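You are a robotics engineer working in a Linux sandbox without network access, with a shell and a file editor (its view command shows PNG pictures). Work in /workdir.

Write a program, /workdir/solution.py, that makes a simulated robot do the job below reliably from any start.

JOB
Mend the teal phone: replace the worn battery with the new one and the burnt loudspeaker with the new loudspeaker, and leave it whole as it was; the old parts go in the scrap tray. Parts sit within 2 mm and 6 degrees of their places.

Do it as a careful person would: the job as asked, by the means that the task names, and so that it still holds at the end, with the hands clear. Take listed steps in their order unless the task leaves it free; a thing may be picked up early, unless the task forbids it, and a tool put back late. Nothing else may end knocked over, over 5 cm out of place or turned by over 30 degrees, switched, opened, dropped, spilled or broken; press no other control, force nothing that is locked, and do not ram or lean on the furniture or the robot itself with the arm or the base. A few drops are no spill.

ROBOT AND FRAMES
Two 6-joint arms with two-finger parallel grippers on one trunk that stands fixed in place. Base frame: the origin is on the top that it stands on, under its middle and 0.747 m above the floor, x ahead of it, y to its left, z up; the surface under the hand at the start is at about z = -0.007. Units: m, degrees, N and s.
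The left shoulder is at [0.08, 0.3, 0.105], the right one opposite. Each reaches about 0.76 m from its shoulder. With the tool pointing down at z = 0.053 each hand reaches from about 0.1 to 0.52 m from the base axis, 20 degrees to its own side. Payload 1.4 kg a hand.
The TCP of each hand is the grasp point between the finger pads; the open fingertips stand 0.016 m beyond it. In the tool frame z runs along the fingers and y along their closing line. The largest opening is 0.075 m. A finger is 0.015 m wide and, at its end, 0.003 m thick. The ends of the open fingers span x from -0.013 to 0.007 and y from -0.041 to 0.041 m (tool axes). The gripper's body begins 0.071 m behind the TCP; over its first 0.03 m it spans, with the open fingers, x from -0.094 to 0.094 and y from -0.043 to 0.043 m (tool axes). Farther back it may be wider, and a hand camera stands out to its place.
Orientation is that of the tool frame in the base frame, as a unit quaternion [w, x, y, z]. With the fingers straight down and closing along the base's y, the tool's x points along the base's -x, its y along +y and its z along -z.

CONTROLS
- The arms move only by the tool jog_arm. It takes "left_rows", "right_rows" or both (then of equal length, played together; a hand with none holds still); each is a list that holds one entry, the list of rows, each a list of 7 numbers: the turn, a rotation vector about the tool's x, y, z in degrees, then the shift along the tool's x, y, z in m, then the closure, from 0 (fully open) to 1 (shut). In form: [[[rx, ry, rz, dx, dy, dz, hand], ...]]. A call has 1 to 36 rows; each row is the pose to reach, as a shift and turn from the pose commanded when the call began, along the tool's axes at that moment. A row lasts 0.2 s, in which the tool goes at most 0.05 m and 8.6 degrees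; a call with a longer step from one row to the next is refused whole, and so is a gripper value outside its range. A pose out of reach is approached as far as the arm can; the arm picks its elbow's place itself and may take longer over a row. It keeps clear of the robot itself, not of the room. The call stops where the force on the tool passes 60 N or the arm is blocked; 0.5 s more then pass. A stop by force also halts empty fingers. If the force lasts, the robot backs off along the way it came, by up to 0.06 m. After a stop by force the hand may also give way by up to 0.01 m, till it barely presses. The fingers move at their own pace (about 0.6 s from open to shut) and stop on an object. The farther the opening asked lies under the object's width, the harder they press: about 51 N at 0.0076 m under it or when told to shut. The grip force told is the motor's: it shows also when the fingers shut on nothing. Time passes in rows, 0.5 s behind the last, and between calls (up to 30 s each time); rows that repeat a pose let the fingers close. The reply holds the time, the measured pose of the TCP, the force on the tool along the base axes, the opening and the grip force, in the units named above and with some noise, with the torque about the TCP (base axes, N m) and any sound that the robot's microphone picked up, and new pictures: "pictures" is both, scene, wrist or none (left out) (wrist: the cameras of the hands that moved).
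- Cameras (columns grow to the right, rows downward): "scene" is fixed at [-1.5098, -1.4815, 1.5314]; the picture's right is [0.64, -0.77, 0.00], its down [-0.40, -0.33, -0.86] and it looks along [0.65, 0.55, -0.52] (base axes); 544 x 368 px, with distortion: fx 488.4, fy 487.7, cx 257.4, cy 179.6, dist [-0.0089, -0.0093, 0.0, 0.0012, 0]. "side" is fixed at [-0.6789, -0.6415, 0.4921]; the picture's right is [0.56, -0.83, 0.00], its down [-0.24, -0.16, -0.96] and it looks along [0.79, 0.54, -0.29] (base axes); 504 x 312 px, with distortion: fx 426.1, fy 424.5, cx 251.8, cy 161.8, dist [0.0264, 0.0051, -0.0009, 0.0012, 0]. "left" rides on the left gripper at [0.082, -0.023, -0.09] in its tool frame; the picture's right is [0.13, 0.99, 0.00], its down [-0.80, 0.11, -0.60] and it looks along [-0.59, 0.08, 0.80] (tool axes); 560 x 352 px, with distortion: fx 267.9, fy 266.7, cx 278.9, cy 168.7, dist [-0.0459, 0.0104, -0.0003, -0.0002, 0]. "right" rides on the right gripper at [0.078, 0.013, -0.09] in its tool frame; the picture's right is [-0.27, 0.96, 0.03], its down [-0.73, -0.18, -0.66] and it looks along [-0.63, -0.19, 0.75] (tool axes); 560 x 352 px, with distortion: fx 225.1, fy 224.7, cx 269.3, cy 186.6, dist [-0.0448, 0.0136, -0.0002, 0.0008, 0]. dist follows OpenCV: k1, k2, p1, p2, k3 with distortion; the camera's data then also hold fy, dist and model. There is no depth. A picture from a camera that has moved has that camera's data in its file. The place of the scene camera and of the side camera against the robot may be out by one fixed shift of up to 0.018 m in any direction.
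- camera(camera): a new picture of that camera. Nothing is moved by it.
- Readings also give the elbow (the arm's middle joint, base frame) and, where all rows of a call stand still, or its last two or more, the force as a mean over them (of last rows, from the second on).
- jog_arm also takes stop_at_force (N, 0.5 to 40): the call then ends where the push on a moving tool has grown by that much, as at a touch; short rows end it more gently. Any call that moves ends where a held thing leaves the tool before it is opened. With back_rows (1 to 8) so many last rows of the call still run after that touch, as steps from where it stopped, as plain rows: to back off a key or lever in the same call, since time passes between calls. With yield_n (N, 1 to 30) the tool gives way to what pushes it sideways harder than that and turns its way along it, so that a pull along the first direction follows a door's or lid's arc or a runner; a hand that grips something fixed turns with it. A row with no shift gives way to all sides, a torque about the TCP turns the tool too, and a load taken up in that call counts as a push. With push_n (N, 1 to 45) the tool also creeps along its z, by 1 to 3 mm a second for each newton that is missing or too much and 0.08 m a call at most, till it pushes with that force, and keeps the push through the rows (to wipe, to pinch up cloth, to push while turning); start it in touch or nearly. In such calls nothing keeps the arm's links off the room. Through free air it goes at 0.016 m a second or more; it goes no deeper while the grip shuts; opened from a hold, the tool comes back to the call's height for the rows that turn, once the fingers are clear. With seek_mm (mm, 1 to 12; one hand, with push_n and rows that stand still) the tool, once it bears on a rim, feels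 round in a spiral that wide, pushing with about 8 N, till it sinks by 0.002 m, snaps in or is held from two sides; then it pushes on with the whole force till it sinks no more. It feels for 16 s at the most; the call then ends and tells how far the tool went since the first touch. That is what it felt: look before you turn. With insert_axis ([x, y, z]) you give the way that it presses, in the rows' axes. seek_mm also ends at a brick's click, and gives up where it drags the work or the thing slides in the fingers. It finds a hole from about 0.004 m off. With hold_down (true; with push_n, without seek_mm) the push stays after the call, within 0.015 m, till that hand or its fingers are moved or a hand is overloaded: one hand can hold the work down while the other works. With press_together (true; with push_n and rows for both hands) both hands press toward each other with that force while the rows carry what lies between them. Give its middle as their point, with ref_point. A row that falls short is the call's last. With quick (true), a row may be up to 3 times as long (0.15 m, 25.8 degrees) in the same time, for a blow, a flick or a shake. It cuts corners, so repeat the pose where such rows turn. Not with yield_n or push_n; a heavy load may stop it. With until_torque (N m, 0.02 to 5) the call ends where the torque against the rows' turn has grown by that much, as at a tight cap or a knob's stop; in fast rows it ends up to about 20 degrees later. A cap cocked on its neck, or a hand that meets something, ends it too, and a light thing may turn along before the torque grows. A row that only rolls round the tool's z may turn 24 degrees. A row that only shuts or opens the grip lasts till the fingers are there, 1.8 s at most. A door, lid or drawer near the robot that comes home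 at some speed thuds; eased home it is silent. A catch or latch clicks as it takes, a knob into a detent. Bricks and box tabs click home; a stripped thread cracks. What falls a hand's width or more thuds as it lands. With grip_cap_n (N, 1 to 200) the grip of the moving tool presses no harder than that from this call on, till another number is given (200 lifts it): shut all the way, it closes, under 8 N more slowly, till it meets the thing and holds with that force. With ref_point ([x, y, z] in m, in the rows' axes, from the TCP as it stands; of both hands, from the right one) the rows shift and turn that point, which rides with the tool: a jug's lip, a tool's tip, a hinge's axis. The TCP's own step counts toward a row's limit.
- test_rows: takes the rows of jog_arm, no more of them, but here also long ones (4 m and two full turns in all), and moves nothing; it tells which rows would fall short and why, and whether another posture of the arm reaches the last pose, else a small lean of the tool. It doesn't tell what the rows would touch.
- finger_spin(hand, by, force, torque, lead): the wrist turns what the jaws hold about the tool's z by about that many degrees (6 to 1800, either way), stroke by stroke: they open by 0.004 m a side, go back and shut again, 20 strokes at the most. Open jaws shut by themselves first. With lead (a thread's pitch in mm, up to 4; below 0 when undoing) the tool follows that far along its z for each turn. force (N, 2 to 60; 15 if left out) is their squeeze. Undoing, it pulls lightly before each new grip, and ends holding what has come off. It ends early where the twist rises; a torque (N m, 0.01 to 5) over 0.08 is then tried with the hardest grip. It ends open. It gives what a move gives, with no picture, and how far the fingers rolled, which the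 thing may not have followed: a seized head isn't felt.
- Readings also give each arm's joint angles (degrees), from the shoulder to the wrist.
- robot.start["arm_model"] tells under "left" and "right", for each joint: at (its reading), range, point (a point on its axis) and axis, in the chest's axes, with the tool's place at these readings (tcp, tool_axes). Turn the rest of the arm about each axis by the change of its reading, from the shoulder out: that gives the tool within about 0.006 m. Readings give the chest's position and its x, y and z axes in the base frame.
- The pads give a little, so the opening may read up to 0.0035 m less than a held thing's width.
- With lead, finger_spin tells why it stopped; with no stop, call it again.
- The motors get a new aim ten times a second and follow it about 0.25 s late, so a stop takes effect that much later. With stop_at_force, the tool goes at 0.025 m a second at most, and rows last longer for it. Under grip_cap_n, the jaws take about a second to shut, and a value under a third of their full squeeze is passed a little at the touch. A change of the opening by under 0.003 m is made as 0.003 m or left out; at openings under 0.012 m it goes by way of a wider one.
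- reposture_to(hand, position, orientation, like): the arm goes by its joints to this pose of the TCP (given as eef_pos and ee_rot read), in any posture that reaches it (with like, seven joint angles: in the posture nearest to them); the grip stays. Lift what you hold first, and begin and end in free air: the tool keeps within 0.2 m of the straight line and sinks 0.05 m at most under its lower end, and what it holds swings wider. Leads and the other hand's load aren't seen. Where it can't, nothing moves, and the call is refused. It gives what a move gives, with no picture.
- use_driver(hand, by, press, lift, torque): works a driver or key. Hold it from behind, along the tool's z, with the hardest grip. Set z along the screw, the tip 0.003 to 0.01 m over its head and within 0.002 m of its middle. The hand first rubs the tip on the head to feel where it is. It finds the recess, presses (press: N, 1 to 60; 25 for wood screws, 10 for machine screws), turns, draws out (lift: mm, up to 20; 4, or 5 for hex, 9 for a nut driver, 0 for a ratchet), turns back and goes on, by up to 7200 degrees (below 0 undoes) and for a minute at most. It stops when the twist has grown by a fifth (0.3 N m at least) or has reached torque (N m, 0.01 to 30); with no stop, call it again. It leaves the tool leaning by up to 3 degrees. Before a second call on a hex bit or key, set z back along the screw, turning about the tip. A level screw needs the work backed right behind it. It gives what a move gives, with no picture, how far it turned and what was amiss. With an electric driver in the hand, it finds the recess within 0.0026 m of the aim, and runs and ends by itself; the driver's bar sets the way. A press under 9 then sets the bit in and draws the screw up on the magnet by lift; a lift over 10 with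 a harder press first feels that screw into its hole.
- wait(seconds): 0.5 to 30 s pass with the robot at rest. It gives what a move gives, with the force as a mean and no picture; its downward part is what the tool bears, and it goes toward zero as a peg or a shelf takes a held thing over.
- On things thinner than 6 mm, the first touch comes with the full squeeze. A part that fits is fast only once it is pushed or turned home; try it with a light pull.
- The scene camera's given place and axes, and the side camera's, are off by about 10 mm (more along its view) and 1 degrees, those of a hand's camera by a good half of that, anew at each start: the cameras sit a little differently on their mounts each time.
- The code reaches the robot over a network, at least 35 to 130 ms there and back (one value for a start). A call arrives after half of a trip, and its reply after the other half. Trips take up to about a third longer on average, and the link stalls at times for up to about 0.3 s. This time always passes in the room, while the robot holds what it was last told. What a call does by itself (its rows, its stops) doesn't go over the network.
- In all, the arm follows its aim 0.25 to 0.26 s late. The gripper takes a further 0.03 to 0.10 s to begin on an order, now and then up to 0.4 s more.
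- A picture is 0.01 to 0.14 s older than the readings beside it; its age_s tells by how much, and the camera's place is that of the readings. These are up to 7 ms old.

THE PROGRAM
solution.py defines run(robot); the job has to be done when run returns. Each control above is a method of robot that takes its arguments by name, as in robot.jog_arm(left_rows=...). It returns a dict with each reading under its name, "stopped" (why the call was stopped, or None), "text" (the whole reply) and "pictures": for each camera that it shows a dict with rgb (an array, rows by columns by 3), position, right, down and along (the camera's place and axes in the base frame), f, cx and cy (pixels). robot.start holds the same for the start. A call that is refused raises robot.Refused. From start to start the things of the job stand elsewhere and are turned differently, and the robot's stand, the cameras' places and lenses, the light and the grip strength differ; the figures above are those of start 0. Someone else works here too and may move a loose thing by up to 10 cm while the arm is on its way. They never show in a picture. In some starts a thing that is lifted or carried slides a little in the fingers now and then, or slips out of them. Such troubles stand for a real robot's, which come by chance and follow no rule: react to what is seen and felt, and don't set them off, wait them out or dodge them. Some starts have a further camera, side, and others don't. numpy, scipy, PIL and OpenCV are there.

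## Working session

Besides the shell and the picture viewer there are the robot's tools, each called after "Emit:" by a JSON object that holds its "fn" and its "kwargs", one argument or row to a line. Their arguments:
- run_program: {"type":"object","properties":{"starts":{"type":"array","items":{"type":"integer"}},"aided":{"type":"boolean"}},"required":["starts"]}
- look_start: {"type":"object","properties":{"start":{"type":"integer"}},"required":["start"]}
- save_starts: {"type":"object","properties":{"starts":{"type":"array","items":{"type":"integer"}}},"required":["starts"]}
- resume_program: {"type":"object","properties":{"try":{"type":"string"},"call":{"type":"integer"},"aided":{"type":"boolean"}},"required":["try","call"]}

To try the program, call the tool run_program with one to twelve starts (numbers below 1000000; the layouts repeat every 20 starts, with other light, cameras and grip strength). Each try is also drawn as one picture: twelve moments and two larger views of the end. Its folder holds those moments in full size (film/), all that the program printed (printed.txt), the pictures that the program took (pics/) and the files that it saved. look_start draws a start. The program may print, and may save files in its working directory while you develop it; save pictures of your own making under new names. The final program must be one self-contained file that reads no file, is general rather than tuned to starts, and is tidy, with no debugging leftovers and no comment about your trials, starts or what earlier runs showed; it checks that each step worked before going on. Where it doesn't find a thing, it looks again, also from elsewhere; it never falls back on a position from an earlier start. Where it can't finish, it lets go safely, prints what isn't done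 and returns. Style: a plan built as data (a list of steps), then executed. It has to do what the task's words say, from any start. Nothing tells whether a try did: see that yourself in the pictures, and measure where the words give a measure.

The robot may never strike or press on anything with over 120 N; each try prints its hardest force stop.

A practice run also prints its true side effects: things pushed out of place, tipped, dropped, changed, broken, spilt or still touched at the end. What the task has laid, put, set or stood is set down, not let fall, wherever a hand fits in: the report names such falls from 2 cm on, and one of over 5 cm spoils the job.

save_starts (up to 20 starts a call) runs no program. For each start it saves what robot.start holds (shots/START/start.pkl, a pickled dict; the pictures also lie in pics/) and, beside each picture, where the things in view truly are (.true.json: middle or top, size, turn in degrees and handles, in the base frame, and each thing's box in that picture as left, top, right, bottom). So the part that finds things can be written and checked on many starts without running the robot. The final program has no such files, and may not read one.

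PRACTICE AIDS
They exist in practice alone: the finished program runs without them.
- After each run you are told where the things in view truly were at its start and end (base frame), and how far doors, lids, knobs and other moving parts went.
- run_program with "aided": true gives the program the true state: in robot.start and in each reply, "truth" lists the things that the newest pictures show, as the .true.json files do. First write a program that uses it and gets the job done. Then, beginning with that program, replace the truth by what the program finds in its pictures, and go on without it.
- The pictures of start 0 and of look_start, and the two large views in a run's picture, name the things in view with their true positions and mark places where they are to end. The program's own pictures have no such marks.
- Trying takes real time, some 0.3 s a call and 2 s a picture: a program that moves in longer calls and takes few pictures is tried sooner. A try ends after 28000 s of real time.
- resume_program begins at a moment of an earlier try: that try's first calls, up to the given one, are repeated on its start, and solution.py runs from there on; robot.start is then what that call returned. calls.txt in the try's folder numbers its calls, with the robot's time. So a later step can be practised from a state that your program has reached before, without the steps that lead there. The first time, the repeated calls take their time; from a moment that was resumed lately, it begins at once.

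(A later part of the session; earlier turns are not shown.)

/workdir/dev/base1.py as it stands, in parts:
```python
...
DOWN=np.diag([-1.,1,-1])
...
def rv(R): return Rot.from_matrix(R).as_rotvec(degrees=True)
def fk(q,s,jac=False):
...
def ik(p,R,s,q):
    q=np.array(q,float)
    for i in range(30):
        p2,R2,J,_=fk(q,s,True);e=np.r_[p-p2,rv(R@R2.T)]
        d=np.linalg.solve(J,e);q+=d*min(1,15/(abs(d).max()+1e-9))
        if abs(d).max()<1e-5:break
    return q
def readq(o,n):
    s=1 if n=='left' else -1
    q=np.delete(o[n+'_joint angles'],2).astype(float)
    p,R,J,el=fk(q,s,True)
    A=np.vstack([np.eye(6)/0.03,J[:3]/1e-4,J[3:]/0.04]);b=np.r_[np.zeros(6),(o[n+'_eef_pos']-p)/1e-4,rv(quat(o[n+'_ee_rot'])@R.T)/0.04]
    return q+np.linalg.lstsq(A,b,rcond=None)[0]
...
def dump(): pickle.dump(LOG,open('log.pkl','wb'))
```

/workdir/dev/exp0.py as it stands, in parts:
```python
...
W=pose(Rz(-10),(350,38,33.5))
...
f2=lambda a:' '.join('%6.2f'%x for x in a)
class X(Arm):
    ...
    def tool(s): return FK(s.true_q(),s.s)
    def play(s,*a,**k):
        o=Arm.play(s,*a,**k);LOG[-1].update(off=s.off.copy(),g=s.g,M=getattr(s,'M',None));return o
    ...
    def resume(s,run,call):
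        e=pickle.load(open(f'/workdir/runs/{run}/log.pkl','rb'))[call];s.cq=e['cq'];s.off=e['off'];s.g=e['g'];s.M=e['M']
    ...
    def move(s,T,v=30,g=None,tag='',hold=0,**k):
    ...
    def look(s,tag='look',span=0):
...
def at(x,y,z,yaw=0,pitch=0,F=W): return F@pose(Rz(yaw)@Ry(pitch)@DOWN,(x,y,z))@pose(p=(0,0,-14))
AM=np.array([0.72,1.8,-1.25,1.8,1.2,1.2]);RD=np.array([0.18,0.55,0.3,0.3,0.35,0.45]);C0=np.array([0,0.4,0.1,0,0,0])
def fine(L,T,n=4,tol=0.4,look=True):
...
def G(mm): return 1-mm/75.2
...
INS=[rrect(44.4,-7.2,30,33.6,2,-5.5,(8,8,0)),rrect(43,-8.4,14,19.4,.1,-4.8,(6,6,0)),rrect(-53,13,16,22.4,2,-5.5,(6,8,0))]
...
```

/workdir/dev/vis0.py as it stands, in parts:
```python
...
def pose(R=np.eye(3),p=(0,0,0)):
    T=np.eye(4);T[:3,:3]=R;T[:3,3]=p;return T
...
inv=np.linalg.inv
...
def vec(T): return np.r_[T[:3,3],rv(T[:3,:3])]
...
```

```bash
cd /workdir && grep -vE "fine" runs/014_start0/printed.txt | sed 's/left t [0-9.]* //; s/gap 0.0//'| awk '{if($1=="look"){l=substr($0,1,50)}else{if(l)print l;l="";print}}' | cut -c1-170 | head -90
```

```text
 p [333.9  38.   59.3] dq [-0.21  2.08 -0.33  2.52  0.99 -0.24] F [ 3.5 -1.7  0.3] 58 0.0 
    err  -6.95   5.51  -5.77 |   0.05   0.68   0.67   1.28   0.10   0.21
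  look  -6.98   0.03   9.64  -0.20  -0.22   0.12 |
grip p [340.3  31.2  46.2] dq [-0.03 -0.61 -0.07  0.29  0.32  0.14] F [-1.8  1.5  0. ] 492 51.4 
  look  -7.00  -0.09   9.61  -0.11  -0.30   0.11 |
pull p [340.2  31.3  46.4] dq [-0.03 -0.52  0.42 -0.25  0.32  0.13] F [-0.6  0.8  0.1] 492 51.0 
pull p [339.9  31.6  46.8] dq [-0.05 -0.47  0.96 -0.79  0.3   0.13] F [-2.2  2.  -1.2] 492 51.0 
pull p [339.6  31.9  47. ] dq [-0.04 -0.36  1.43 -1.26  0.31  0.13] F [-2.7  2.2 -3. ] 492 50.9 
pull p [341.   31.4  50.7] dq [-0.11 -0.07  0.82 -0.93  0.34  0.1 ] F [-1.6  1.2 -0.9] 492 50.9 {'heard': 'pop'}
pull p [340.9  31.   52.7] dq [-0.07 -0.03  0.99 -1.18  0.32  0.12] F [-2.5  2.5 -1.4] 492 51.0 
  look  -6.11  -0.63  15.54  -0.25  -0.37   0.04 |
=== offset 0 0  -7.00  -0.09   9.61  -0.11  -0.30   0.11
  look  -6.42   0.08  13.55  -0.52  -0.43   0.10 |
press0 p [341.4  32.2  48.6] dq [ 0.04 -0.21 -0.4   0.7  -0.01  0.11] F [ 0.7 -0.5 -0.1] 488 50.7 
  look  -7.04   0.34  11.97  -0.57   0.05   0.13 |
press2 p [341.2  32.3  47.6] dq [ 0.04 -0.58 -0.49  0.51 -0.11  0.14] F [ 1.  -2.   1.3] 488 51.0 
  look  -7.28   0.15  11.66  -0.28  -0.16   0.18 |
press4 p [341.3  32.5  47.3] dq [ 0.03 -0.87 -0.85  0.59 -0.18  0.15] F [ 1.1 -1.3  3.3] 488 50.7 
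  look  -7.27   0.28  11.17  -0.46  -0.12   0.15 |
press7 p [340.9  32.4  46.9] dq [ 0.07 -1.38 -1.31  0.63 -0.35  0.2 ] F [ 0.9 -1.2  7.2] 488 50.8 
  look  -7.28   0.37  10.93  -0.61  -0.08   0.13 |
press10 p [341.   31.9  45.5] dq [ 0.15 -1.81 -1.69  0.43 -0.4   0.32] F [ 1.2 -1.3 10.4] 488 50.9 {'heard': 'snap'}
  look  -7.04   0.02   9.60  -0.63  -0.12   0.16 |
   truth [('worn battery', [0.343, 0.04, 0.029], -101.0, 0, [0.027, 0.031])]
pull p [341.   32.1  45.6] dq [ 0.14 -1.67 -1.23 -0.15 -0.41  0.25] F [ 1.7 -1.1  9.3] 488 50.6 
pull p [340.5  32.4  45.8] dq [ 0.15 -1.57 -0.74 -0.65 -0.4   0.26] F [ 0.7 -0.2  7.7] 488 50.6 
pull p [340.4  32.7  45.8] dq [ 0.13 -1.42 -0.28 -1.18 -0.42  0.25] F [ 0.  -0.4  6. ] 488 50.8 
pull p [340.1  32.9  46. ] dq [ 0.12 -1.31  0.2  -1.7  -0.41  0.24] F [-1.2 -0.2  2.8] 488 51.3 
pull p [339.9  33.   46.2] dq [ 0.12 -1.19  0.66 -2.24 -0.44  0.25] F [-1.9  0.9  0.9] 488 50.5 
pull p [339.4  32.7  46.4] dq [ 0.19 -1.11  1.19 -2.83 -0.44  0.29] F [-2.6 -0.3 -1.8] 488 50.9 
pull p [339.7  33.1  46.6] dq [ 0.14 -0.97  1.61 -3.35 -0.41  0.25] F [-3.5 -0.1 -2.7] 488 50.9 
pull p [339.8  33.   46.7] dq [ 0.15 -0.68  1.84 -3.68 -0.4   0.25] F [-4.7  0.7 -5.4] 488 50.9 
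pull p [339.5  32.8  46.8] dq [ 0.19 -0.46  2.17 -4.09 -0.42  0.23] F [-4.6  1.2 -6.9] 488 50.3 
pull p [339.9  33.   47.1] dq [ 0.12 -0.15  2.32 -4.36 -0.42  0.25] F [-4.2  1.8 -8.1] 488 50.5 
pull p [340.   33.   47.1] dq [ 0.12  0.08  2.65 -4.79 -0.41  0.25] F [-4.3  2.8 -8.7] 488 50.6 
pull p [336.9  35.9  58.1] dq [ 0.09  0.26  0.7  -1.57 -0.4   0.27] F [-1.9  1.6 -1.9] 488 50.6 {'heard': 'pop'}
  look -11.64   2.96  22.16   0.06   1.96  -0.14 |
=== offset 1 0  -7.00  -0.09   9.61  -0.11  -0.30   0.11
  look  -4.72   0.03  13.83  -0.40  -0.43   0.06 |
press0 p [341.5  32.   49.2] dq [-0.12 -0.18 -0.24  0.7  -0.28 -0.05] F [ 1.3 -0.6  0.3] 488 51.0 
  look  -6.76   0.34  12.05  -0.42   0.15   0.09 |
press2 p [341.   31.9  48. ] dq [-0.04 -0.51 -0.35  0.57 -0.31  0.  ] F [-0.8  0.8 -0.4] 488 50.4 
  look  -6.92   0.54  11.52  -0.61   0.11  -0.16 |
press4 p [340.7  31.6  47.1] dq [ 0.04 -0.71 -0.74  0.63 -0.38  0.01] F [0.3 0.3 1.7] 488 50.9 
  look  -7.11   0.28  11.03  -0.15   0.08   0.03 |
press7 p [340.8  31.8  46.7] dq [-0.   -1.18 -1.25  0.69 -0.57  0.01] F [ 1.1 -0.7  5.4] 488 50.4 
  look  -7.32   0.08  11.01   0.04  -0.05   0.10 |
press10 p [341.1  32.3  46.3] dq [-0.12 -1.65 -1.76  0.8  -0.77  0.04] F [ 2.5 -1.2  7.3] 488 50.3 
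  look  -7.30   0.02  10.85   0.07  -0.02   0.11 |
press14 p [340.6  32.1  45.8] dq [-0.08 -2.39 -2.29  0.76 -1.01  0.09] F [ 2.3 -0.5  9.8] 488 50.7 
  look  -7.41   0.03  10.87  -0.21  -0.16  -0.05 |
press20 p [340.4  31.9  44.3] dq [-0.11 -3.34 -3.16  0.71 -1.48  0.13] F [ 0.7 -1.6 14.9] 488 51.0 {'heard': 'snap'}
  look  -6.97   0.01   9.56  -0.50   0.12   0.20 |
   truth [('worn battery', [0.343, 0.04, 0.029], -101.0, 0, [0.027, 0.031])]
pull p [339.9  31.6  44.4] dq [-0.04 -3.16 -2.76  0.16 -1.49  0.11] F [ 0.9 -1.1 14. ] 488 50.9 
pull p [340.   32.1  44.6] dq [-0.1  -2.97 -2.41 -0.3  -1.47  0.13] F [ 1.7 -1.2 13.6] 488 50.6 
pull p [339.7  32.5  45. ] dq [-0.11 -2.83 -2.01 -0.76 -1.49  0.13] F [ 1.1 -0.2 12.8] 488 50.7 
pull p [339.7  32.6  45. ] dq [-0.12 -2.68 -1.56 -1.33 -1.48  0.12] F [ 0.5 -0.8 11. ] 488 51.0 
pull p [339.5  32.9  45.2] dq [-0.12 -2.53 -1.15 -1.84 -1.45  0.12] F [ 0.6 -0.4  9.2] 488 50.4 
pull p [339.   32.5  45.4] dq [-0.04 -2.4  -0.69 -2.42 -1.47  0.11] F [-1.4  0.6  5.6] 488 50.6 
pull p [339.2  32.9  45.5] dq [-0.1  -2.26 -0.26 -2.96 -1.46  0.13] F [-1.2  0.5  3.6] 488 51.0 
pull p [339.2  32.8  45.6] dq [-0.1  -2.03  0.05 -3.42 -1.48  0.13] F [-2.   1.5  0.6] 488 51.3 
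pull p [339.3  32.9  45.7] dq [-0.11 -1.81  0.38 -3.88 -1.45  0.13] F [-3.9  0.9  0.2] 488 50.6 
pull p [339.2  32.8  45.9] dq [-0.1  -1.36  0.37 -4.   -1.48  0.13] F [-2.5  3.1 -1.3] 488 50.1 
pull p [339.3  32.8  46.1] dq [-0.12 -1.16  0.7  -4.46 -1.5   0.12] F [-3.1  1.8 -2. ] 488 50.5 
pull p [339.4  32.8  46.3] dq [-0.12 -0.95  1.01 -4.89 -1.48  0.06] F [-3.4  1.6 -4.2] 488 50.0 
pull p [339.1  32.4  46.5] dq [-0.05 -0.61  1.15 -5.13 -1.5   0.14] F [-3.4  4.8 -5.1] 488 50.7 
pull p [339.2  32.6  46.5] dq [-0.08 -0.26  1.32 -5.39 -1.5   0.13] F [-3.3  3.3 -5.9] 488 51.1 
  look  -6.84   0.10   9.66  -0.21   1.12   0.04 |
=== offset 0 1.2  -7.00  -0.09   9.61  -0.11  -0.30   0.11
  look  -7.09  -0.07   9.54  -0.08  -0.24   0.22 |
press0 p [341.1  31.7  46.2] dq [ 0.03 -0.07 -0.52  0.54 -0.    0.18] F [ 1.2 -0.8  1.2] 488 50.7 
  look  -7.06  -0.15   9.59   0.03  -0.16   0.27 |
press2 p [341.   31.6  46.1] dq [ 0.06 -0.39 -0.89  0.62 -0.08  0.2 ] F [ 0.3 -1.5  2.3] 488 50.7 
  look  -7.11  -0.16   9.64   0.04  -0.25   0.25 |
press4 p [341.2  31.7  45.9] dq [ 0.03 -0.72 -1.23  0.64 -0.2   0.21] F [ 1.8 -2.2  6.9] 488 50.6 
  look  -7.05  -0.14   9.55  -0.04  -0.14   0.33 |
press7 p [341.   31.8  45.4] dq [ 0.03 -1.17 -1.75  0.76 -0.38  0.18] F [ 1.5 -0.1  7.1] 488 50.6 
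  look  -7.04  -0.13   9.62  -0.01  -0.08   0.31 |
press10 p [340.9  31.8  45.1] dq [ 0.03 -1.69 -2.21  0.81 -0.53  0.2 ] F [ 3.1 -2.  10.6] 488 50.5 
  look  -7.07  -0.13   9.61  -0.15  -0.16   0.32 |
press14 p [340.7  31.6  44.8] dq [ 0.1  -2.39 -2.84  0.84 -0.68  0.28] F [ 2.8 -3.5 14. ] 488 50.2 
  look  -7.10  -0.11   9.57  -0.19  -0.30   0.32 |
press20 p [340.4  31.9  44.1] dq [ 0.12 -3.54 -3.61  0.82 -0.87  0.39] F [ 4.2 -6.7 19. ] 488 50.4 
  look  -7.09  -0.03   9.45  -0.39  -0.45   0.27 |
   truth [('worn battery', [0.343, 0.04, 0.029], -101.0, 0, [0.027, 0.031])]
pull p [340.4  31.8  44.2] dq [ 0.14 -3.35 -3.23  0.23 -0.87  0.35] F [ 2.4 -3.5 16.8] 488 51.5 
pull p [340.3  31.9  44.5] dq [ 0.14 -3.22 -2.8  -0.35 -0.87  0.35] F [ 2.6 -3.  15.6] 488 50.8 
pull p [340.1  32.   44.7] dq [ 0.13 -3.02 -2.46 -0.81 -0.89  0.35] F [ 2.5 -3.3 14.4] 488 50.6 
pull p [339.9  32.3  45. ] dq [ 0.12 -2.88 -2.05 -1.31 -0.88  0.34] F [ 2.4 -1.7 12.9] 488 50.7 
```

```bash
cd /workdir && grep -E "===|truth|snap|press4" -A1 runs/014_start0/printed.txt | grep -vE "^--|^pull|fine" | cut -c1-150 | tail -14; cat > dev/kp.py <<'EOF'
import sys;sys.path.insert(0,'/workdir/dev')
from base1 import *
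D=[];T=[]
for r in('014_start0','010_start0','007_start0'):
  for e in pickle.load(open(f'runs/{r}/log.pkl','rb')):
    o=e['o']
    if 'left_wrist_force' not in o: continue
    p,R,J,_=fk(e['q'],1,True);t=np.degrees(J[:3]).T@o['left_wrist_force']+J[3:].T@o['left_ft_torque']
    D.append(e['q']-e['cq']);T.append(t)
D=np.array(D);T=np.array(T)
for j in range(6):
    i=np.argsort(D[:,j]);print('J',j+1,np.polyfit(D[:,j],T[:,j],1).round(2))
    ed=np.linspace(D[:,j].min(),D[:,j].max()+1e-6,11)
    print('  ',' '.join('%.2f:%.2f(%.2f)'%(D[m,j].mean(),T[m,j].mean(),T[m,j].std()) for a,b in zip(ed,ed[1:]) for m in[(D[:,j]>=a)&(D[:,j]<b)] if m.any()))
EOF
python3 dev/kp.py
```

```text
  look  -6.97   0.01   9.56  -0.50   0.12   0.20 | jump   0.59   0.03   0.18 0.82
   truth [('worn battery', [0.343, 0.04, 0.029], -101.0, 0, [0.027, 0.031])]
=== offset 0 1.2  -7.00  -0.09   9.61  -0.11  -0.30   0.11
press4 left t 264.1 p [341.2  31.7  45.9] dq [ 0.03 -0.72 -1.23  0.64 -0.2   0.21] F [ 1.8 -2.2  6.9] gap 0.0488 50.6 
  look  -7.05  -0.14   9.55  -0.04  -0.14   0.33 | jump  -0.14  -0.07   0.05 0.83
   truth [('worn battery', [0.343, 0.04, 0.029], -101.0, 0, [0.027, 0.031])]
=== offset -2 0  -7.00  -0.09   9.61  -0.11  -0.30   0.11
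press4 left t 303.9 p [334.9  30.4  51.6] dq [-0.05 -0.79 -0.84  0.65 -0.31  0.06] F [-0.9  1.2  0.3] gap 0.0488 50.3 
  look -11.75  -0.08  15.44  -0.61  -0.35  -0.51 | jump   0.31   0.31   0.42 0.82
   truth [('worn battery', [0.338, 0.041, 0.03], -101.0, 1, [0.027, 0.032])]
=== offset 3 0  -7.00  -0.09   9.61  -0.11  -0.30   0.11
press4 left t 342.3 p [343.9  30.6  47.4] dq [ 0.1  -0.59 -1.29  0.85 -0.14  0.03] F [-1.   0.6  2.8] gap 0.0488 50.7 
  look  -3.76  -0.44  10.97   0.05  -0.15  -0.04 | jump   0.24   0.01  -0.33 0.71
   truth [('worn battery', [0.347, 0.039, 0.03], -101.0, 0, [0.028, 0.032])]
J 1 [0.65 0.1 ]
   -0.52:-0.30(0.32) -0.34:-0.28(0.00) -0.25:-0.03(0.23) -0.14:-0.03(0.31) -0.04:0.07(0.33) 0.09:0.24(0.35) 0.19:0.22(0.39) 0.28:0.13(0.08) 0.46:-0.06(0.00) 0.62:-0.16(0.01)
J 2 [1.08 0.07]
   -3.24:-5.51(0.47) -2.56:-3.63(0.87) -1.93:-1.58(1.43) -1.28:-0.68(1.46) -0.61:0.13(0.93) -0.07:0.71(0.94) 0.68:0.43(0.80) 1.25:0.32(0.56) 2.03:0.14(0.50) 2.60:4.02(2.79)
J 3 [ 1.14 -0.2 ]
   -3.10:-4.11(0.64) -2.16:-2.73(0.78) -1.20:-1.62(0.93) -0.33:-0.42(0.56) 0.70:0.72(0.47) 1.55:1.24(0.55) 2.42:2.29(0.72) 3.73:3.41(0.00) 4.53:4.38(0.00) 5.57:6.47(0.27)
J 4 [-0.11 -0.01]
   -5.99:0.32(0.21) -5.03:0.50(0.23) -4.11:0.39(0.10) -3.22:0.40(0.15) -2.35:0.44(0.40) -1.49:0.26(0.47) -0.52:0.06(0.43) 0.47:-0.10(0.32) 0.93:-0.19(0.42) 2.52:-0.86(0.00)
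J 5 [ 0.13 -0.  ]
   -1.46:-0.25(0.13) -1.03:-0.06(0.13) -0.88:-0.14(0.10) -0.65:-0.03(0.13) -0.37:-0.02(0.09) -0.17:-0.04(0.11) 0.10:-0.02(0.06) 0.38:0.02(0.09) 0.58:0.01(0.01) 0.92:0.11(0.06)
J 6 [0.08 0.  ]
   -1.33:-0.10(0.00) -0.45:-0.01(0.05) -0.27:0.01(0.06) 0.08:0.01(0.05) 0.28:0.02(0.07) 0.52:0.05(0.06) 0.84:0.09(0.10) 1.05:0.07(0.06)
```

```bash
cd /workdir && cat >> dev/exp0.py <<'EOF'
KP=np.array([1.4,1.4,1.4,0.175,0.175,0.175])
def rel(L,T0): return f2(vec(inv(W)@L.tool()@inv(T0)@W@pose(p=(inv(W)@T0)[:3,3]))-np.r_[(inv(W)@T0)[:3,3],0,0,0])
def press(L,Fs,T0,dz=1.5,dith=0.7):
    p,R,J,_=fk(L.q,L.s,True);e=np.linalg.solve(J,[0,0,-1e-3,0,0,0])
    c=L.q-C0+RD*np.sign(e)*(abs(e)>0.02)
    for i,F in enumerate(Fs):
        cc=c+e*dz+np.degrees(J[:3].T)@[0,0,-F]/KP
        o=L.play([cc+AM*k*dith for k in(1,-1,1,-1,.7,-.4,0,0)],tag=f'press{F}',quick=True);L.look()
        print('## press',F,rel(L,T0),L.f,o.get('heard') or '')
        if o.get('heard'):break
    L.play([c]*2);return o.get('heard')
def pull(L):
    p,R,J,_=fk(L.q,L.s,True);z=L.p[2];e=np.linalg.solve(J,[0,0,1e-3,0,0,0]);c=L.q-C0
    for F in(2,4,6,8,10,12,14,17,20):
        o=L.play([c+e*6+np.degrees(J[:3].T)@[0,0,F]/KP*[1,1,1,0,0,0]],tag='pull',quick=True)
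        if L.p[2]>z+0.003 or o.get('heard'):break
    print('## pull',F,o.get('heard'),f2((L.p-p)*1e3))
EOF
cat > solution.py <<'EOF'
import sys;sys.path.insert(0,'/workdir/dev')
from exp0 import *
def run(robot):
  try:
    L=X(robot,'left');L.resume('013_start0',-1);L.shell=False;L.extra=INS
    x=-7.2
    L.move(at(x,0,15),g=G(58));L.look(span=6)
    fine(L,at(x,0,2),3);fine(L,at(x,0,-4.3),4)
    L.play([L.cq]*3,1,'grip');L.look();T0=L.tool()
    for dx,dy,yaw in((0,0,0),(0.9,0,0),(0,1.2,0),(-1.6,0,0),(0,-2,0),(0,0,3),(1,1,0)):
        pull(L);L.look(span=6)
        print('## offset',dx,dy,yaw)
        fine(L,W@pose(p=(dx,dy,6))@inv(W)@T0@pose(Rz(-yaw)),1,.3)
        fine(L,W@pose(p=(dx,dy,3))@inv(W)@T0@pose(Rz(-yaw)),5,.3)
        press(L,[0,2,5,8,11,15,20,25],T0)
  finally: dump()
EOF
```

```text
(no output)
```

Emit:
{"fn": "resume_program", "kwargs": {
  "try": "013_start0",
  "call": 138,
  "aided": true
}}

```text
start 0: the program crashed; ended at 296 s after 135 calls; force stops 0; side effects: ph battery old is still touched; picture: runs/015_start0/film.png
truly, at the start (base frame, m): phone frame middle [0.35, 0.038, 0.026], turned -100.0 degrees; battery middle [0.287, 0.245, 0.007], turned 127.0 degrees; back shell middle [0.35, 0.038, 0.029], turned -100.0 degrees; scrap top [0.313, -0.282, -0.003], turned -97.0 degrees; scrap tray middle [0.313, -0.282, 0.006], turned -97.0 degrees; parts rest middle [0.295, 0.216, -0.001], turned -71.0 degrees; air duster can middle [0.584, -0.496, 0.083], turned -68.0 degrees; leaflet middle [0.602, -0.088, 0.116], turned -100.0 degrees; shell carton middle [0.723, 0.417, 0.077], turned -111.0 degrees; shell carton middle [0.728, 0.421, 0.044], turned -106.0 degrees; shell carton middle [0.732, 0.424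, 0.01], turned -113.0 degrees
truly, at the end (base frame, m): phone frame middle [0.35, 0.038, 0.026], turned -100.0 degrees; camera module middle [0.405, 0.045, 0.028], turned -100.0 degrees; battery middle [0.287, 0.245, 0.007], turned 127.0 degrees; loudspeaker middle [0.309, 0.18, 0.007], turned 87.0 degrees; large board cover middle [0.41, 0.176, -0.004], turned -100.0 degrees; narrow bottom cover middle [0.317, -0.054, -0.004], turned -100.0 degrees; back shell middle [0.45, 0.277, -0.003], turned -101.0 degrees; worn battery middle [0.34, 0.041, 0.029], turned -101.0 degrees; burnt loudspeaker middle [0.296, 0.036, 0.029], turned -100.0 degrees; scrap top [0.313, -0.282, -0.003], turned -97.0 degrees; scrap tray middle [0.313, -0.282, 0.006], turned -97.0 degrees; parts rest middle [0.295, 0.216, -0.001], turned -71.0 degrees; air duster can middle [0.584, -0.496, 0.083], turned -68.0 degrees; leaflet middle [0.602, -0.088, 0.116], turned -100.0 degrees
  0.37   9.36  -0.35   0.96  -0.34 | jump   0.60   0.58   0.43 0.8
## press 5  -3.81   0.37   1.10  -0.32   0.63  -0.20 [-0.1 -1.1  5. ] 
press8 left t 286.8 p [337.2  33.   44.5] dq [ 0.04 -2.12 -0.99  1.13 -1.05  0.15] F [-0.3 -0.5  6.2] gap 0.0488 50.2 
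  look -11.17   0.62   9.27  -0.64   1.05  -0.41 | jump   0.08  -0.23   0.17 0.8
## press 8  -3.74   0.61   1.02  -0.61   0.72  -0.26 [-0.3 -0.5  6.2] 
press11 left t 289.1 p [337.4  33.   43.9] dq [ 0.04 -2.84 -1.43  1.53 -1.49  0.3 ] F [ 0.7 -2.8  9.8] gap 0.0488 50.5 
  look -11.13   0.75   9.12  -0.78   1.07  -0.41 | jump   0.23  -0.07   0.35 0.85
## press 11  -3.70   0.74   0.87  -0.75   0.74  -0.26 [ 0.7 -2.8  9.8] 
press15 left t 291.4 p [337.1  33.2  43.2] dq [ 0.09 -3.84 -1.97  2.11 -2.04  0.34] F [ 0.4 -1.7 14.3] gap 0.0488 49.8 
  look -11.11   0.85   9.03  -0.82   1.06  -0.47 | jump   0.47  -0.04   0.57 0.88
## press 15  -3.68   0.85   0.77  -0.78   0.73  -0.32 [ 0.4 -1.7 14.3] 
press20 left t 293.6 p [337.1  33.4  42.3] dq [ 0.08 -5.03 -2.72  2.81 -2.86  0.41] F [ 0.5 -3.4 18.4] gap 0.0488 50.3 
  look -11.11   0.87   8.98  -0.84   1.04  -0.46 | jump  -0.09  -0.13   0.91 0.87
## press 20  -3.68   0.87   0.72  -0.81   0.71  -0.31 [ 0.5 -3.4 18.4] 
press25 left t 295.9 p [336.9  33.3  41.6] dq [ 0.14 -6.24 -3.49  3.56 -3.62  0.52] F [-1.1 -0.6 23.3] gap 0.0488 50.0 
  look -11.11   0.84   9.00  -0.78   1.04  -0.49 | jump   0.30   0.19   0.69 0.86
## press 25  -3.68   0.83   0.74  -0.75   0.71  -0.34 [-1.1 -0.6 23.3] 
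Traceback (most recent call last):
  File "solution.py", line 15, in run
    press(L,[0,2,5,8,11,15,20,25],T0)
    ~~~~~^^^^^^^^^^^^^^^^^^^^^^^^^^^^
  File "/workdir/dev/exp0.py", line 88, in press
    L.play([c]*2);return o.get('heard')
    ~~~~~~^^^^^^^
  File "/workdir/dev/exp0.py", line 14, in play
    o=Arm.play(s,*a,**k);LOG[-1].update(off=s.off.copy(),g=s.g,M=getattr(s,'M',None));return o
  File "/workdir/dev/base1.py", line 50, in play
    o=s.r.jog_arm(**{s.n+'_rows':[rows]},**k);s.cq=np.array(qs[-1]);s.read(o)
Refused: row 1 steps farther than a row can; nothing moved
```

```bash
cd /workdir && grep -E "^##" runs/015_start0/printed.txt
```

```text
## pull 10 pop   6.79  -4.38  16.45
## offset 0 0 0
## press 0  -0.16   0.29   2.03  -0.30  -0.14   0.25 [ 1.1 -1.2 -0.1] 
## press 2  -0.20   0.16   1.86  -0.18  -0.28   0.26 [-0.4 -0.3  1. ] 
## press 5  -0.17   0.06   1.71  -0.09  -0.18   0.25 [ 1.1 -0.4  3.9] 
## press 8  -0.10   0.18   1.07  -0.32  -0.11   0.27 [-0.4  0.7  7.4] 
## press 11  -0.01  -0.08  -0.09  -0.26  -0.22   0.29 [ 0.9 -2.1 11. ] snap
## pull 17 pop  10.73  -9.02  37.17
## offset 0.9 0 0
## press 0   0.07   0.15   1.62  -0.05   0.31   0.01 [ 0.3 -1.   0.5] 
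## press 2   0.02   0.17   1.42  -0.04   0.26  -0.01 [ 1.  -0.5  2.5] 
## press 5   0.06   0.42   0.97  -0.33   0.46  -0.06 [ 1.2 -2.3  6. ] 
## press 8   0.10   0.19   0.29  -0.41   0.41   0.21 [ 0.1 -2.4  7.9] snap
## pull 12 pop   5.97  -4.27  20.82
## offset 0 1.2 0
## press 0  -0.22   0.34   1.26  -0.22   0.28  -0.08 [ 0.1 -1.5  0.2] 
## press 2  -0.22   0.54   1.06  -0.45   0.28  -0.12 [0.9 0.  2.1] 
## press 5  -0.15   0.70   0.94  -0.59   0.40  -0.23 [ 1.  -0.7  4.6] 
## press 8  -0.05   0.63   0.52  -0.62   0.36  -0.22 [ 1.  -0.8  5.2] snap
## pull 12 pop   6.19  -4.01  20.59
## offset -1.6 0 0
## press 0  -4.77   0.43   1.70   0.24   0.76  -0.19 [0.1 0.3 0.3] 
## press 2  -3.77   0.06   1.33  -0.01   0.63  -0.15 [-0.4  0.4 -0.7] 
## press 5  -3.81   0.37   1.10  -0.32   0.63  -0.20 [-0.1 -1.1  5. ] 
## press 8  -3.74   0.61   1.02  -0.61   0.72  -0.26 [-0.3 -0.5  6.2] 
## press 11  -3.70   0.74   0.87  -0.75   0.74  -0.26 [ 0.7 -2.8  9.8] 
## press 15  -3.68   0.85   0.77  -0.78   0.73  -0.32 [ 0.4 -1.7 14.3] 
## press 20  -3.68   0.87   0.72  -0.81   0.71  -0.31 [ 0.5 -3.4 18.4] 
## press 25  -3.68   0.83   0.74  -0.75   0.71  -0.34 [-1.1 -0.6 23.3] 
```

```bash
cd /workdir && cat > solution.py <<'EOF'
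import sys;sys.path.insert(0,'/workdir/dev')
from base1 import *
AM=np.array([0.72,1.8,1.25,1.8,1.2,1.2])*[1,1,-1,1,1,1]
def run(robot):
    rng=np.random.default_rng(0);N=('left','right');S=(1,-1)
    q=np.array([readq(robot.start,n) for n in N]);cq=q.copy();D=[]
    def play(rows,tag):
        nonlocal q,cq
        a={}
        for k in(0,1):
            cp,cR=fk(cq[k],S[k]);a[N[k]+'_rows']=[[[*map(float,rv(cR.T@R)),*map(float,cR.T@(p-cp)),0.] for r in rows for p,R in[fk(r[k],S[k])]]]
        o=robot.jog_arm(**a,quick=True);q0=q;cq=rows[-1];q=np.array([readq(o,n) for n in N]);D.append((tag,q0,np.array(rows),q))
        if o['stopped'] or any('reach' in k for k in o):print(tag,o['text'])
    home=np.array([ik(np.array([0.40,0.25*s,0.09]),DOWN,s,q[k]) for k,s in enumerate(S)])
    play([cq+(home-cq)*t/4 for t in(1,2,3,4)],('go',))
    for i in range(3):
      for sg in(1,-1):
        t=home+sg*np.array([2,3,-3,3,3,3]);play([cq+(t-cq)*k/6 for k in(1,2,3,4,5,6,6,6)],('db',sg))
    for n in(2,5):
      for a in(0.8,1.1,1.4,1.8):
        for i in range(45):
            sg=np.where(abs(q-home)>1.2,np.sign(home-q),rng.choice([-1,1],(2,6)))
            c=q+sg*rng.uniform(0,1,(2,6))*[0.5,1.3,0.8,1.0,0.9,0.9]-[0,0.3,0,0,0,0]
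            play([c+AM*a*k*1 for k in[1,-1]*n+[.7,-.4,0]],('p',n,a))
    pickle.dump(D,open('d.pkl','wb'))
EOF
```

```text
(no output)
```

Emit:
{"fn": "run_program", "kwargs": {
  "starts": [0,1,2],
  "aided": true
}}

```text
start 0: the program ran to its end; ended at 948 s after 367 calls; force stops 0; side effects: none; picture: runs/016_start0/film.png
truly, at the start (base frame, m): phone frame middle [0.35, 0.038, 0.026], turned -100.0 degrees; battery middle [0.287, 0.245, 0.007], turned 127.0 degrees; back shell middle [0.35, 0.038, 0.029], turned -100.0 degrees; scrap top [0.313, -0.282, -0.003], turned -97.0 degrees; scrap tray middle [0.313, -0.282, 0.006], turned -97.0 degrees; parts rest middle [0.295, 0.216, -0.001], turned -71.0 degrees; air duster can middle [0.584, -0.496, 0.083], turned -68.0 degrees; leaflet middle [0.602, -0.088, 0.116], turned -100.0 degrees; shell carton middle [0.723, 0.417, 0.077], turned -111.0 degrees; shell carton middle [0.728, 0.421, 0.044], turned -106.0 degrees; shell carton middle [0.732, 0.424, 0.01], turned -113.0 degrees
truly, at the end (base frame, m): phone frame middle [0.35, 0.038, 0.026], turned -100.0 degrees; battery middle [0.287, 0.245, 0.007], turned 127.0 degrees; back shell middle [0.35, 0.038, 0.029], turned -100.0 degrees; scrap top [0.313, -0.282, -0.003], turned -97.0 degrees; scrap tray middle [0.313, -0.282, 0.006], turned -97.0 degrees; parts rest middle [0.295, 0.216, -0.001], turned -71.0 degrees; leaflet middle [0.602, -0.088, 0.116], turned -100.0 degrees; air duster can middle [0.584, -0.496, 0.083], turned -68.0 degrees; shell carton middle [0.723, 0.417, 0.077], turned -111.0 degrees; shell carton middle [0.728, 0.421, 0.044], turned -106.0 degrees; shell carton middle [0.732, 0.424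, 0.01], turned -113.0 degrees

start 1: the program ran to its end; ended at 933 s after 367 calls; force stops 0; side effects: none; picture: runs/016_start1/film.png
truly, at the start (base frame, m): phone frame middle [0.359, -0.029, 0.033], turned -87.0 degrees; battery middle [0.454, 0.221, 0.013], turned -79.0 degrees; loudspeaker middle [0.461, 0.158, 0.013], turned -87.0 degrees; back shell middle [0.359, -0.029, 0.036], turned -87.0 degrees; scrap top [0.387, -0.347, 0.002], turned -80.0 degrees; scrap tray middle [0.387, -0.347, 0.01], turned -80.0 degrees; parts rest middle [0.455, 0.193, 0.005], turned -82.0 degrees; leaflet middle [0.584, -0.111, 0.125], turned -90.0 degrees; shell carton middle [0.574, 0.495, 0.081], turned -86.0 degrees; shell carton middle [0.577, 0.5, 0.048], turned -81.0 degrees; shell carton middle [0.579, 0.505, 0.015], turned -88.0 degrees; air duster can middle [0.653, -0.549, 0.085], turned -44.0 degrees
truly, at the end (base frame, m): phone frame middle [0.359, -0.029, 0.033], turned -87.0 degrees; battery middle [0.454, 0.221, 0.013], turned -79.0 degrees; loudspeaker middle [0.461, 0.158, 0.013], turned -87.0 degrees; back shell middle [0.359, -0.029, 0.036], turned -87.0 degrees; scrap top [0.387, -0.347, 0.002], turned -80.0 degrees; parts rest middle [0.455, 0.193, 0.005], turned -82.0 degrees; scrap tray middle [0.387, -0.347, 0.01], turned -80.0 degrees; leaflet middle [0.584, -0.111, 0.125], turned -90.0 degrees; shell carton middle [0.574, 0.495, 0.081], turned -86.0 degrees; shell carton middle [0.577, 0.5, 0.048], turned -81.0 degrees; shell carton middle [0.579, 0.505, 0.015], turned -88.0 degrees; air duster can middle [0.653, -0.549, 0.085], turned -44.0 degrees

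start 2: the program ran to its end; ended at 969 s after 367 calls; force stops 0; side effects: none; picture: runs/016_start2/film.png
truly, at the start (base frame, m): phone frame middle [0.337, 0.072, 0.025], turned -77.0 degrees; battery middle [0.295, 0.229, 0.007], turned -76.0 degrees; loudspeaker middle [0.298, 0.168, 0.007], turned -78.0 degrees; back shell middle [0.337, 0.072, 0.029], turned -77.0 degrees; scrap top [0.414, -0.232, -0.005], turned -60.0 degrees; leaflet middle [0.515, 0.185, 0.131], turned -78.0 degrees; scrap tray middle [0.414, -0.232, 0.003], turned -60.0 degrees; parts rest middle [0.296, 0.204, -0.002], turned -77.0 degrees; air duster can middle [0.725, -0.353, 0.088], turned -66.0 degrees; shell carton middle [0.47, 0.598, 0.073], turned -104.0 degrees; shell carton middle [0.474, 0.601, 0.04], turned -99.0 degrees; shell carton middle [0.478, 0.605, 0.008], turned -106.0 degrees
truly, at the end (base frame, m): phone frame middle [0.337, 0.072, 0.025], turned -77.0 degrees; battery middle [0.295, 0.229, 0.007], turned -76.0 degrees; loudspeaker middle [0.298, 0.168, 0.007], turned -78.0 degrees; back shell middle [0.337, 0.072, 0.029], turned -77.0 degrees; scrap top [0.414, -0.232, -0.005], turned -60.0 degrees; scrap tray middle [0.414, -0.232, 0.003], turned -60.0 degrees; leaflet middle [0.532, 0.19, 0.131], turned -81.0 degrees; parts rest middle [0.296, 0.204, -0.002], turned -77.0 degrees; air duster can middle [0.725, -0.353, 0.088], turned -66.0 degrees; shell carton middle [0.47, 0.598, 0.073], turned -104.0 degrees; shell carton middle [0.474, 0.601, 0.04], turned -99.0 degrees; shell carton middle [0.478, 0.605, 0.008], turned -106.0 degrees
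```

```bash
cd /workdir && cat > dev/pl.py <<'EOF'
import cv2,numpy as np
def panel(series,xr,yr,title='',w=270,h=200,grid=(0.5,0.5)):
    im=np.full((h,w,3),255,np.uint8);X=lambda x:int((x-xr[0])/(xr[1]-xr[0])*w);Y=lambda y:int(h-(y-yr[0])/(yr[1]-yr[0])*h)
    for x in np.arange(np.ceil(xr[0]/grid[0])*grid[0],xr[1],grid[0]):cv2.line(im,(X(x),0),(X(x),h),(150,)*3 if abs(x)<1e-9 else (225,)*3)
    for y in np.arange(np.ceil(yr[0]/grid[1])*grid[1],yr[1],grid[1]):cv2.line(im,(0,Y(y)),(w,Y(y)),(150,)*3 if abs(y)<1e-9 else (225,)*3)
    C=[(0,0,220),(0,150,0),(220,0,0),(0,150,220),(200,0,200),(0,0,0),(200,200,0),(100,100,100)]
    for k,(x,y) in enumerate(series):
        for a,b in zip(x,y):cv2.circle(im,(X(a),Y(b)),1,C[k%8],-1)
    cv2.putText(im,title,(3,12),0,.4,(0,0,0));cv2.rectangle(im,(0,0),(w-1,h-1),(0,0,0));return im
EOF
cat > dev/a1.py <<'EOF'
import pickle;from pl import *
np.set_printoptions(suppress=True,linewidth=200,precision=2)
DD=[pickle.load(open(f'runs/016_start{s}/d.pkl','rb')) for s in(0,1,2)]
for D in DD:
  for k in(0,1):
    p=np.array([(r[-1]-q)[k] for t,q0,r,q in D if t==('db',1)]);m=np.array([(r[-1]-q)[k] for t,q0,r,q in D if t==('db',-1)])
    print((p.mean(0)-m.mean(0))/2,(p.mean(0)+m.mean(0))/2,p.std(0),m.std(0))
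rows=[]
for n in(2,5):
  for a in(0.8,1.1,1.4,1.8):
    rows.append(np.hstack([panel([np.array([((r[-1]-q0)[k,j],(q-q0)[k,j]) for t,q0,r,q in D if t==('p',n,a)]).T for D in DD[:2] for k in(0,1)],(-1.3,1.3),(-1,1),f'J{j+1} n{n} a{a}') for j in range(6)]))
cv2.imwrite('pics/m.png',np.vstack(rows))
EOF
python3 dev/a1.py
```

```text
[ 0.47  1.67 -1.19  1.32  0.98  0.95] [-0.02 -0.22 -0.11 -0.1  -0.03 -0.03] [0.04 0.05 0.06 0.04 0.05 0.09] [0.07 0.07 0.13 0.04 0.04 0.07]
[ 0.48  1.59 -1.15  1.37  1.06  0.83] [-0.08 -0.27 -0.1  -0.07 -0.13  0.01] [0.01 0.14 0.21 0.17 0.01 0.13] [0.07 0.13 0.2  0.1  0.07 0.06]
[ 0.33  1.62 -0.96  1.27  0.93  0.86] [-0.07 -0.22 -0.18  0.07 -0.15 -0.08] [0.06 0.1  0.21 0.11 0.02 0.05] [0.05 0.05 0.08 0.06 0.07 0.04]
[ 0.46  1.4  -0.95  1.26  1.15  0.82] [-0.02 -0.05 -0.3   0.03  0.09 -0.01] [0.07 0.09 0.18 0.12 0.05 0.09] [0.02 0.12 0.2  0.25 0.09 0.06]
[ 0.51  1.52 -1.13  1.03  0.91  0.86] [-0.07 -0.3   0.04 -0.16 -0.14 -0.03] [0.06 0.09 0.1  0.13 0.03 0.04] [0.08 0.07 0.02 0.07 0.06 0.08]
[ 0.45  1.55 -1.1   1.42  0.82  0.89] [-0.01 -0.32 -0.09  0.02  0.05  0.04] [0.13 0.13 0.2  0.25 0.06 0.17] [0.07 0.06 0.12 0.04 0.1  0.09]
```

View /workdir/pics/m.png

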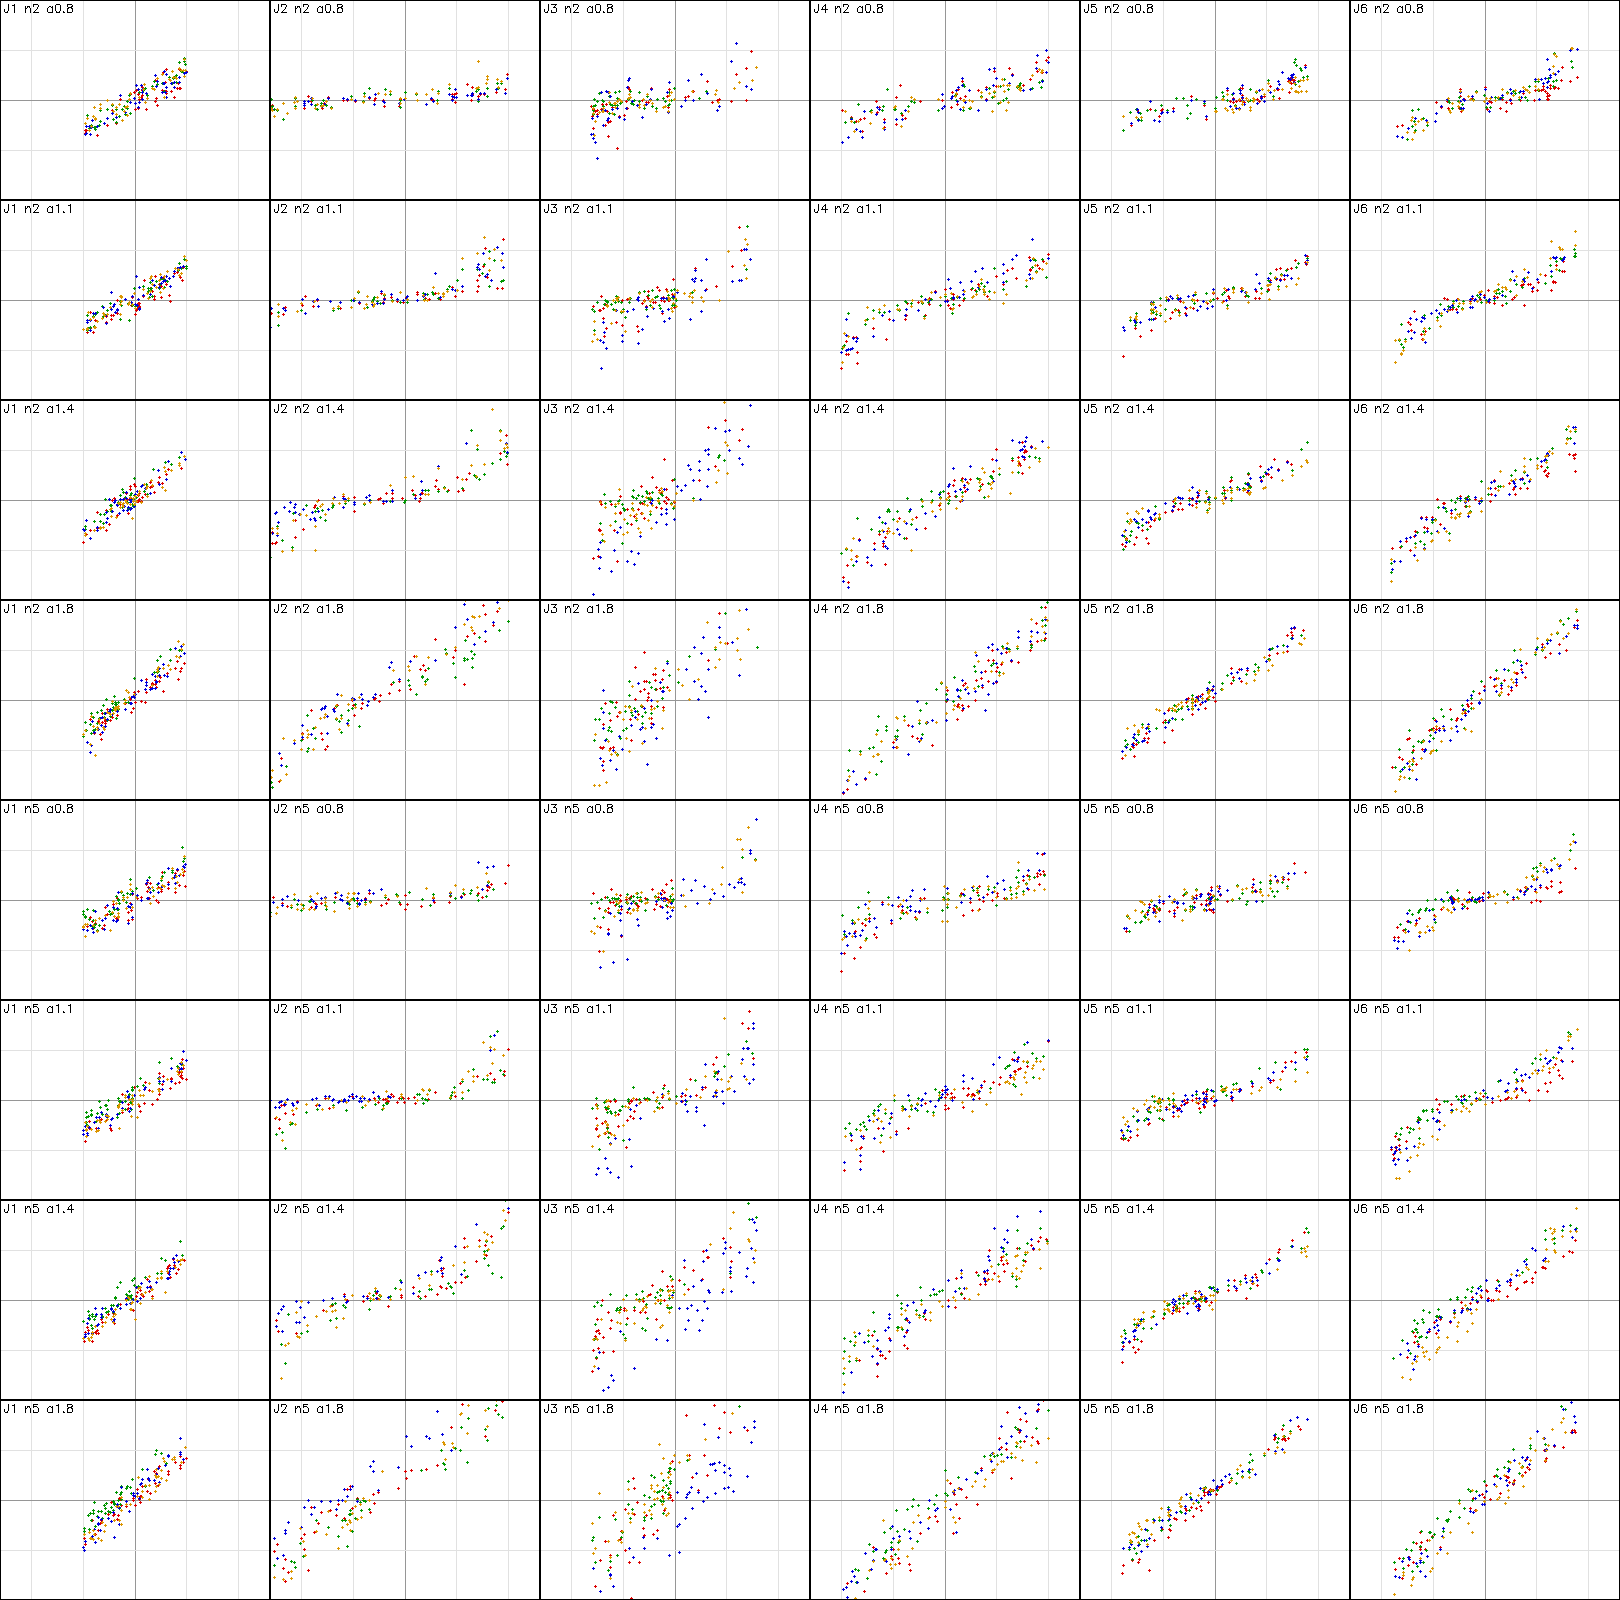

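```bash
cd /workdir && cat > dev/a2.py <<'EOF'
import pickle,sys,glob;from pl import *
np.set_printoptions(suppress=True,linewidth=200,precision=2)
DD=[pickle.load(open(f,'rb')) for f in sorted(glob.glob(f'runs/{sys.argv[1]}_start*/d.pkl'))]
tags=list(dict.fromkeys(t for t,*_ in DD[0] if t[0]=='p'))
for tag in tags:
    out=''
    for j in range(6):
        R=[]
        for D in DD:
          for k in(0,1):
            A=np.array([((D[i][2][-1]-D[i][1])[k,j],(D[i-1][2][-1]-D[i][1])[k,j],1,(D[i][3]-D[i][1])[k,j]) for i in range(1,len(D)) if D[i][0]==tag])
            c=np.linalg.lstsq(A[:,:3],A[:,3],rcond=None)[0];R.append([*c,(A[:,:3]@c-A[:,3]).std()])
        R=np.array(R);m=R.mean(0);out+=' | %.2f %5.2f %5.2f(%.2f) s%.3f'%(m[0],m[1],m[2],R[:,2].std(),m[3])
    print(tag[1:],out)
EOF
python3 dev/a2.py 016; head -30 runs/016_start0/calls.txt | tail -12 | tr '\n' ' '
```

```text
(2, 0.8)  | 0.54 -0.24  0.01(0.01) s0.062 | 0.11 -0.02  0.03(0.02) s0.060 | 0.21  0.05  0.04(0.04) s0.110 | 0.26 -0.06  0.01(0.02) s0.085 | 0.26 -0.09 -0.00(0.01) s0.060 | 0.32 -0.03  0.01(0.01) s0.072
(2, 1.1)  | 0.60 -0.19  0.02(0.02) s0.064 | 0.26  0.02  0.08(0.02) s0.106 | 0.41  0.05  0.05(0.05) s0.124 | 0.42 -0.02  0.02(0.03) s0.091 | 0.34 -0.08  0.03(0.01) s0.064 | 0.47  0.01  0.03(0.02) s0.071
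(2, 1.4)  | 0.73 -0.10  0.04(0.02) s0.064 | 0.40  0.02  0.13(0.04) s0.138 | 0.64  0.02  0.09(0.08) s0.156 | 0.61  0.01  0.00(0.04) s0.101 | 0.45 -0.06  0.04(0.01) s0.064 | 0.63 -0.03  0.03(0.02) s0.084
(2, 1.8)  | 0.84 -0.14  0.06(0.04) s0.067 | 0.72  0.03  0.26(0.08) s0.144 | 0.90 -0.02  0.15(0.11) s0.227 | 0.82  0.05 -0.02(0.07) s0.128 | 0.68 -0.01  0.10(0.01) s0.055 | 0.84 -0.00  0.04(0.04) s0.096
(5, 0.8)  | 0.58 -0.26  0.02(0.03) s0.063 | 0.15 -0.03  0.03(0.03) s0.080 | 0.33  0.02  0.05(0.06) s0.121 | 0.31 -0.10 -0.01(0.03) s0.090 | 0.24 -0.12  0.00(0.01) s0.051 | 0.37 -0.03  0.03(0.03) s0.076
(5, 1.1)  | 0.64 -0.17  0.03(0.03) s0.066 | 0.29 -0.00  0.09(0.06) s0.111 | 0.52 -0.05  0.02(0.13) s0.137 | 0.49 -0.04  0.02(0.06) s0.098 | 0.39 -0.08  0.04(0.01) s0.066 | 0.58 -0.04  0.02(0.05) s0.081
(5, 1.4)  | 0.75 -0.06  0.06(0.05) s0.063 | 0.49  0.08  0.19(0.09) s0.135 | 0.77  0.05  0.06(0.21) s0.172 | 0.69 -0.04  0.03(0.08) s0.120 | 0.55 -0.04  0.07(0.02) s0.064 | 0.73 -0.08  0.03(0.05) s0.083
(5, 1.8)  | 0.90 -0.01  0.08(0.05) s0.077 | 0.80  0.05  0.31(0.11) s0.138 | 0.99  0.03  0.07(0.24) s0.214 | 0.91  0.10 -0.02(0.13) s0.139 | 0.78  0.03  0.10(0.03) s0.059 | 0.92  0.06  0.02(0.06) s0.098
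19 38.4 s jog_arm 20 40.5 s jog_arm 21 42.4 s jog_arm 22 44.4 s jog_arm 23 46.4 s jog_arm 24 48.4 s jog_arm 25 50.4 s jog_arm 26 52.4 s jog_arm 27 54.4 s jog_arm 28 56.4 s jog_arm 29 58.3 s jog_arm 30 60.3 s jog_arm 
```

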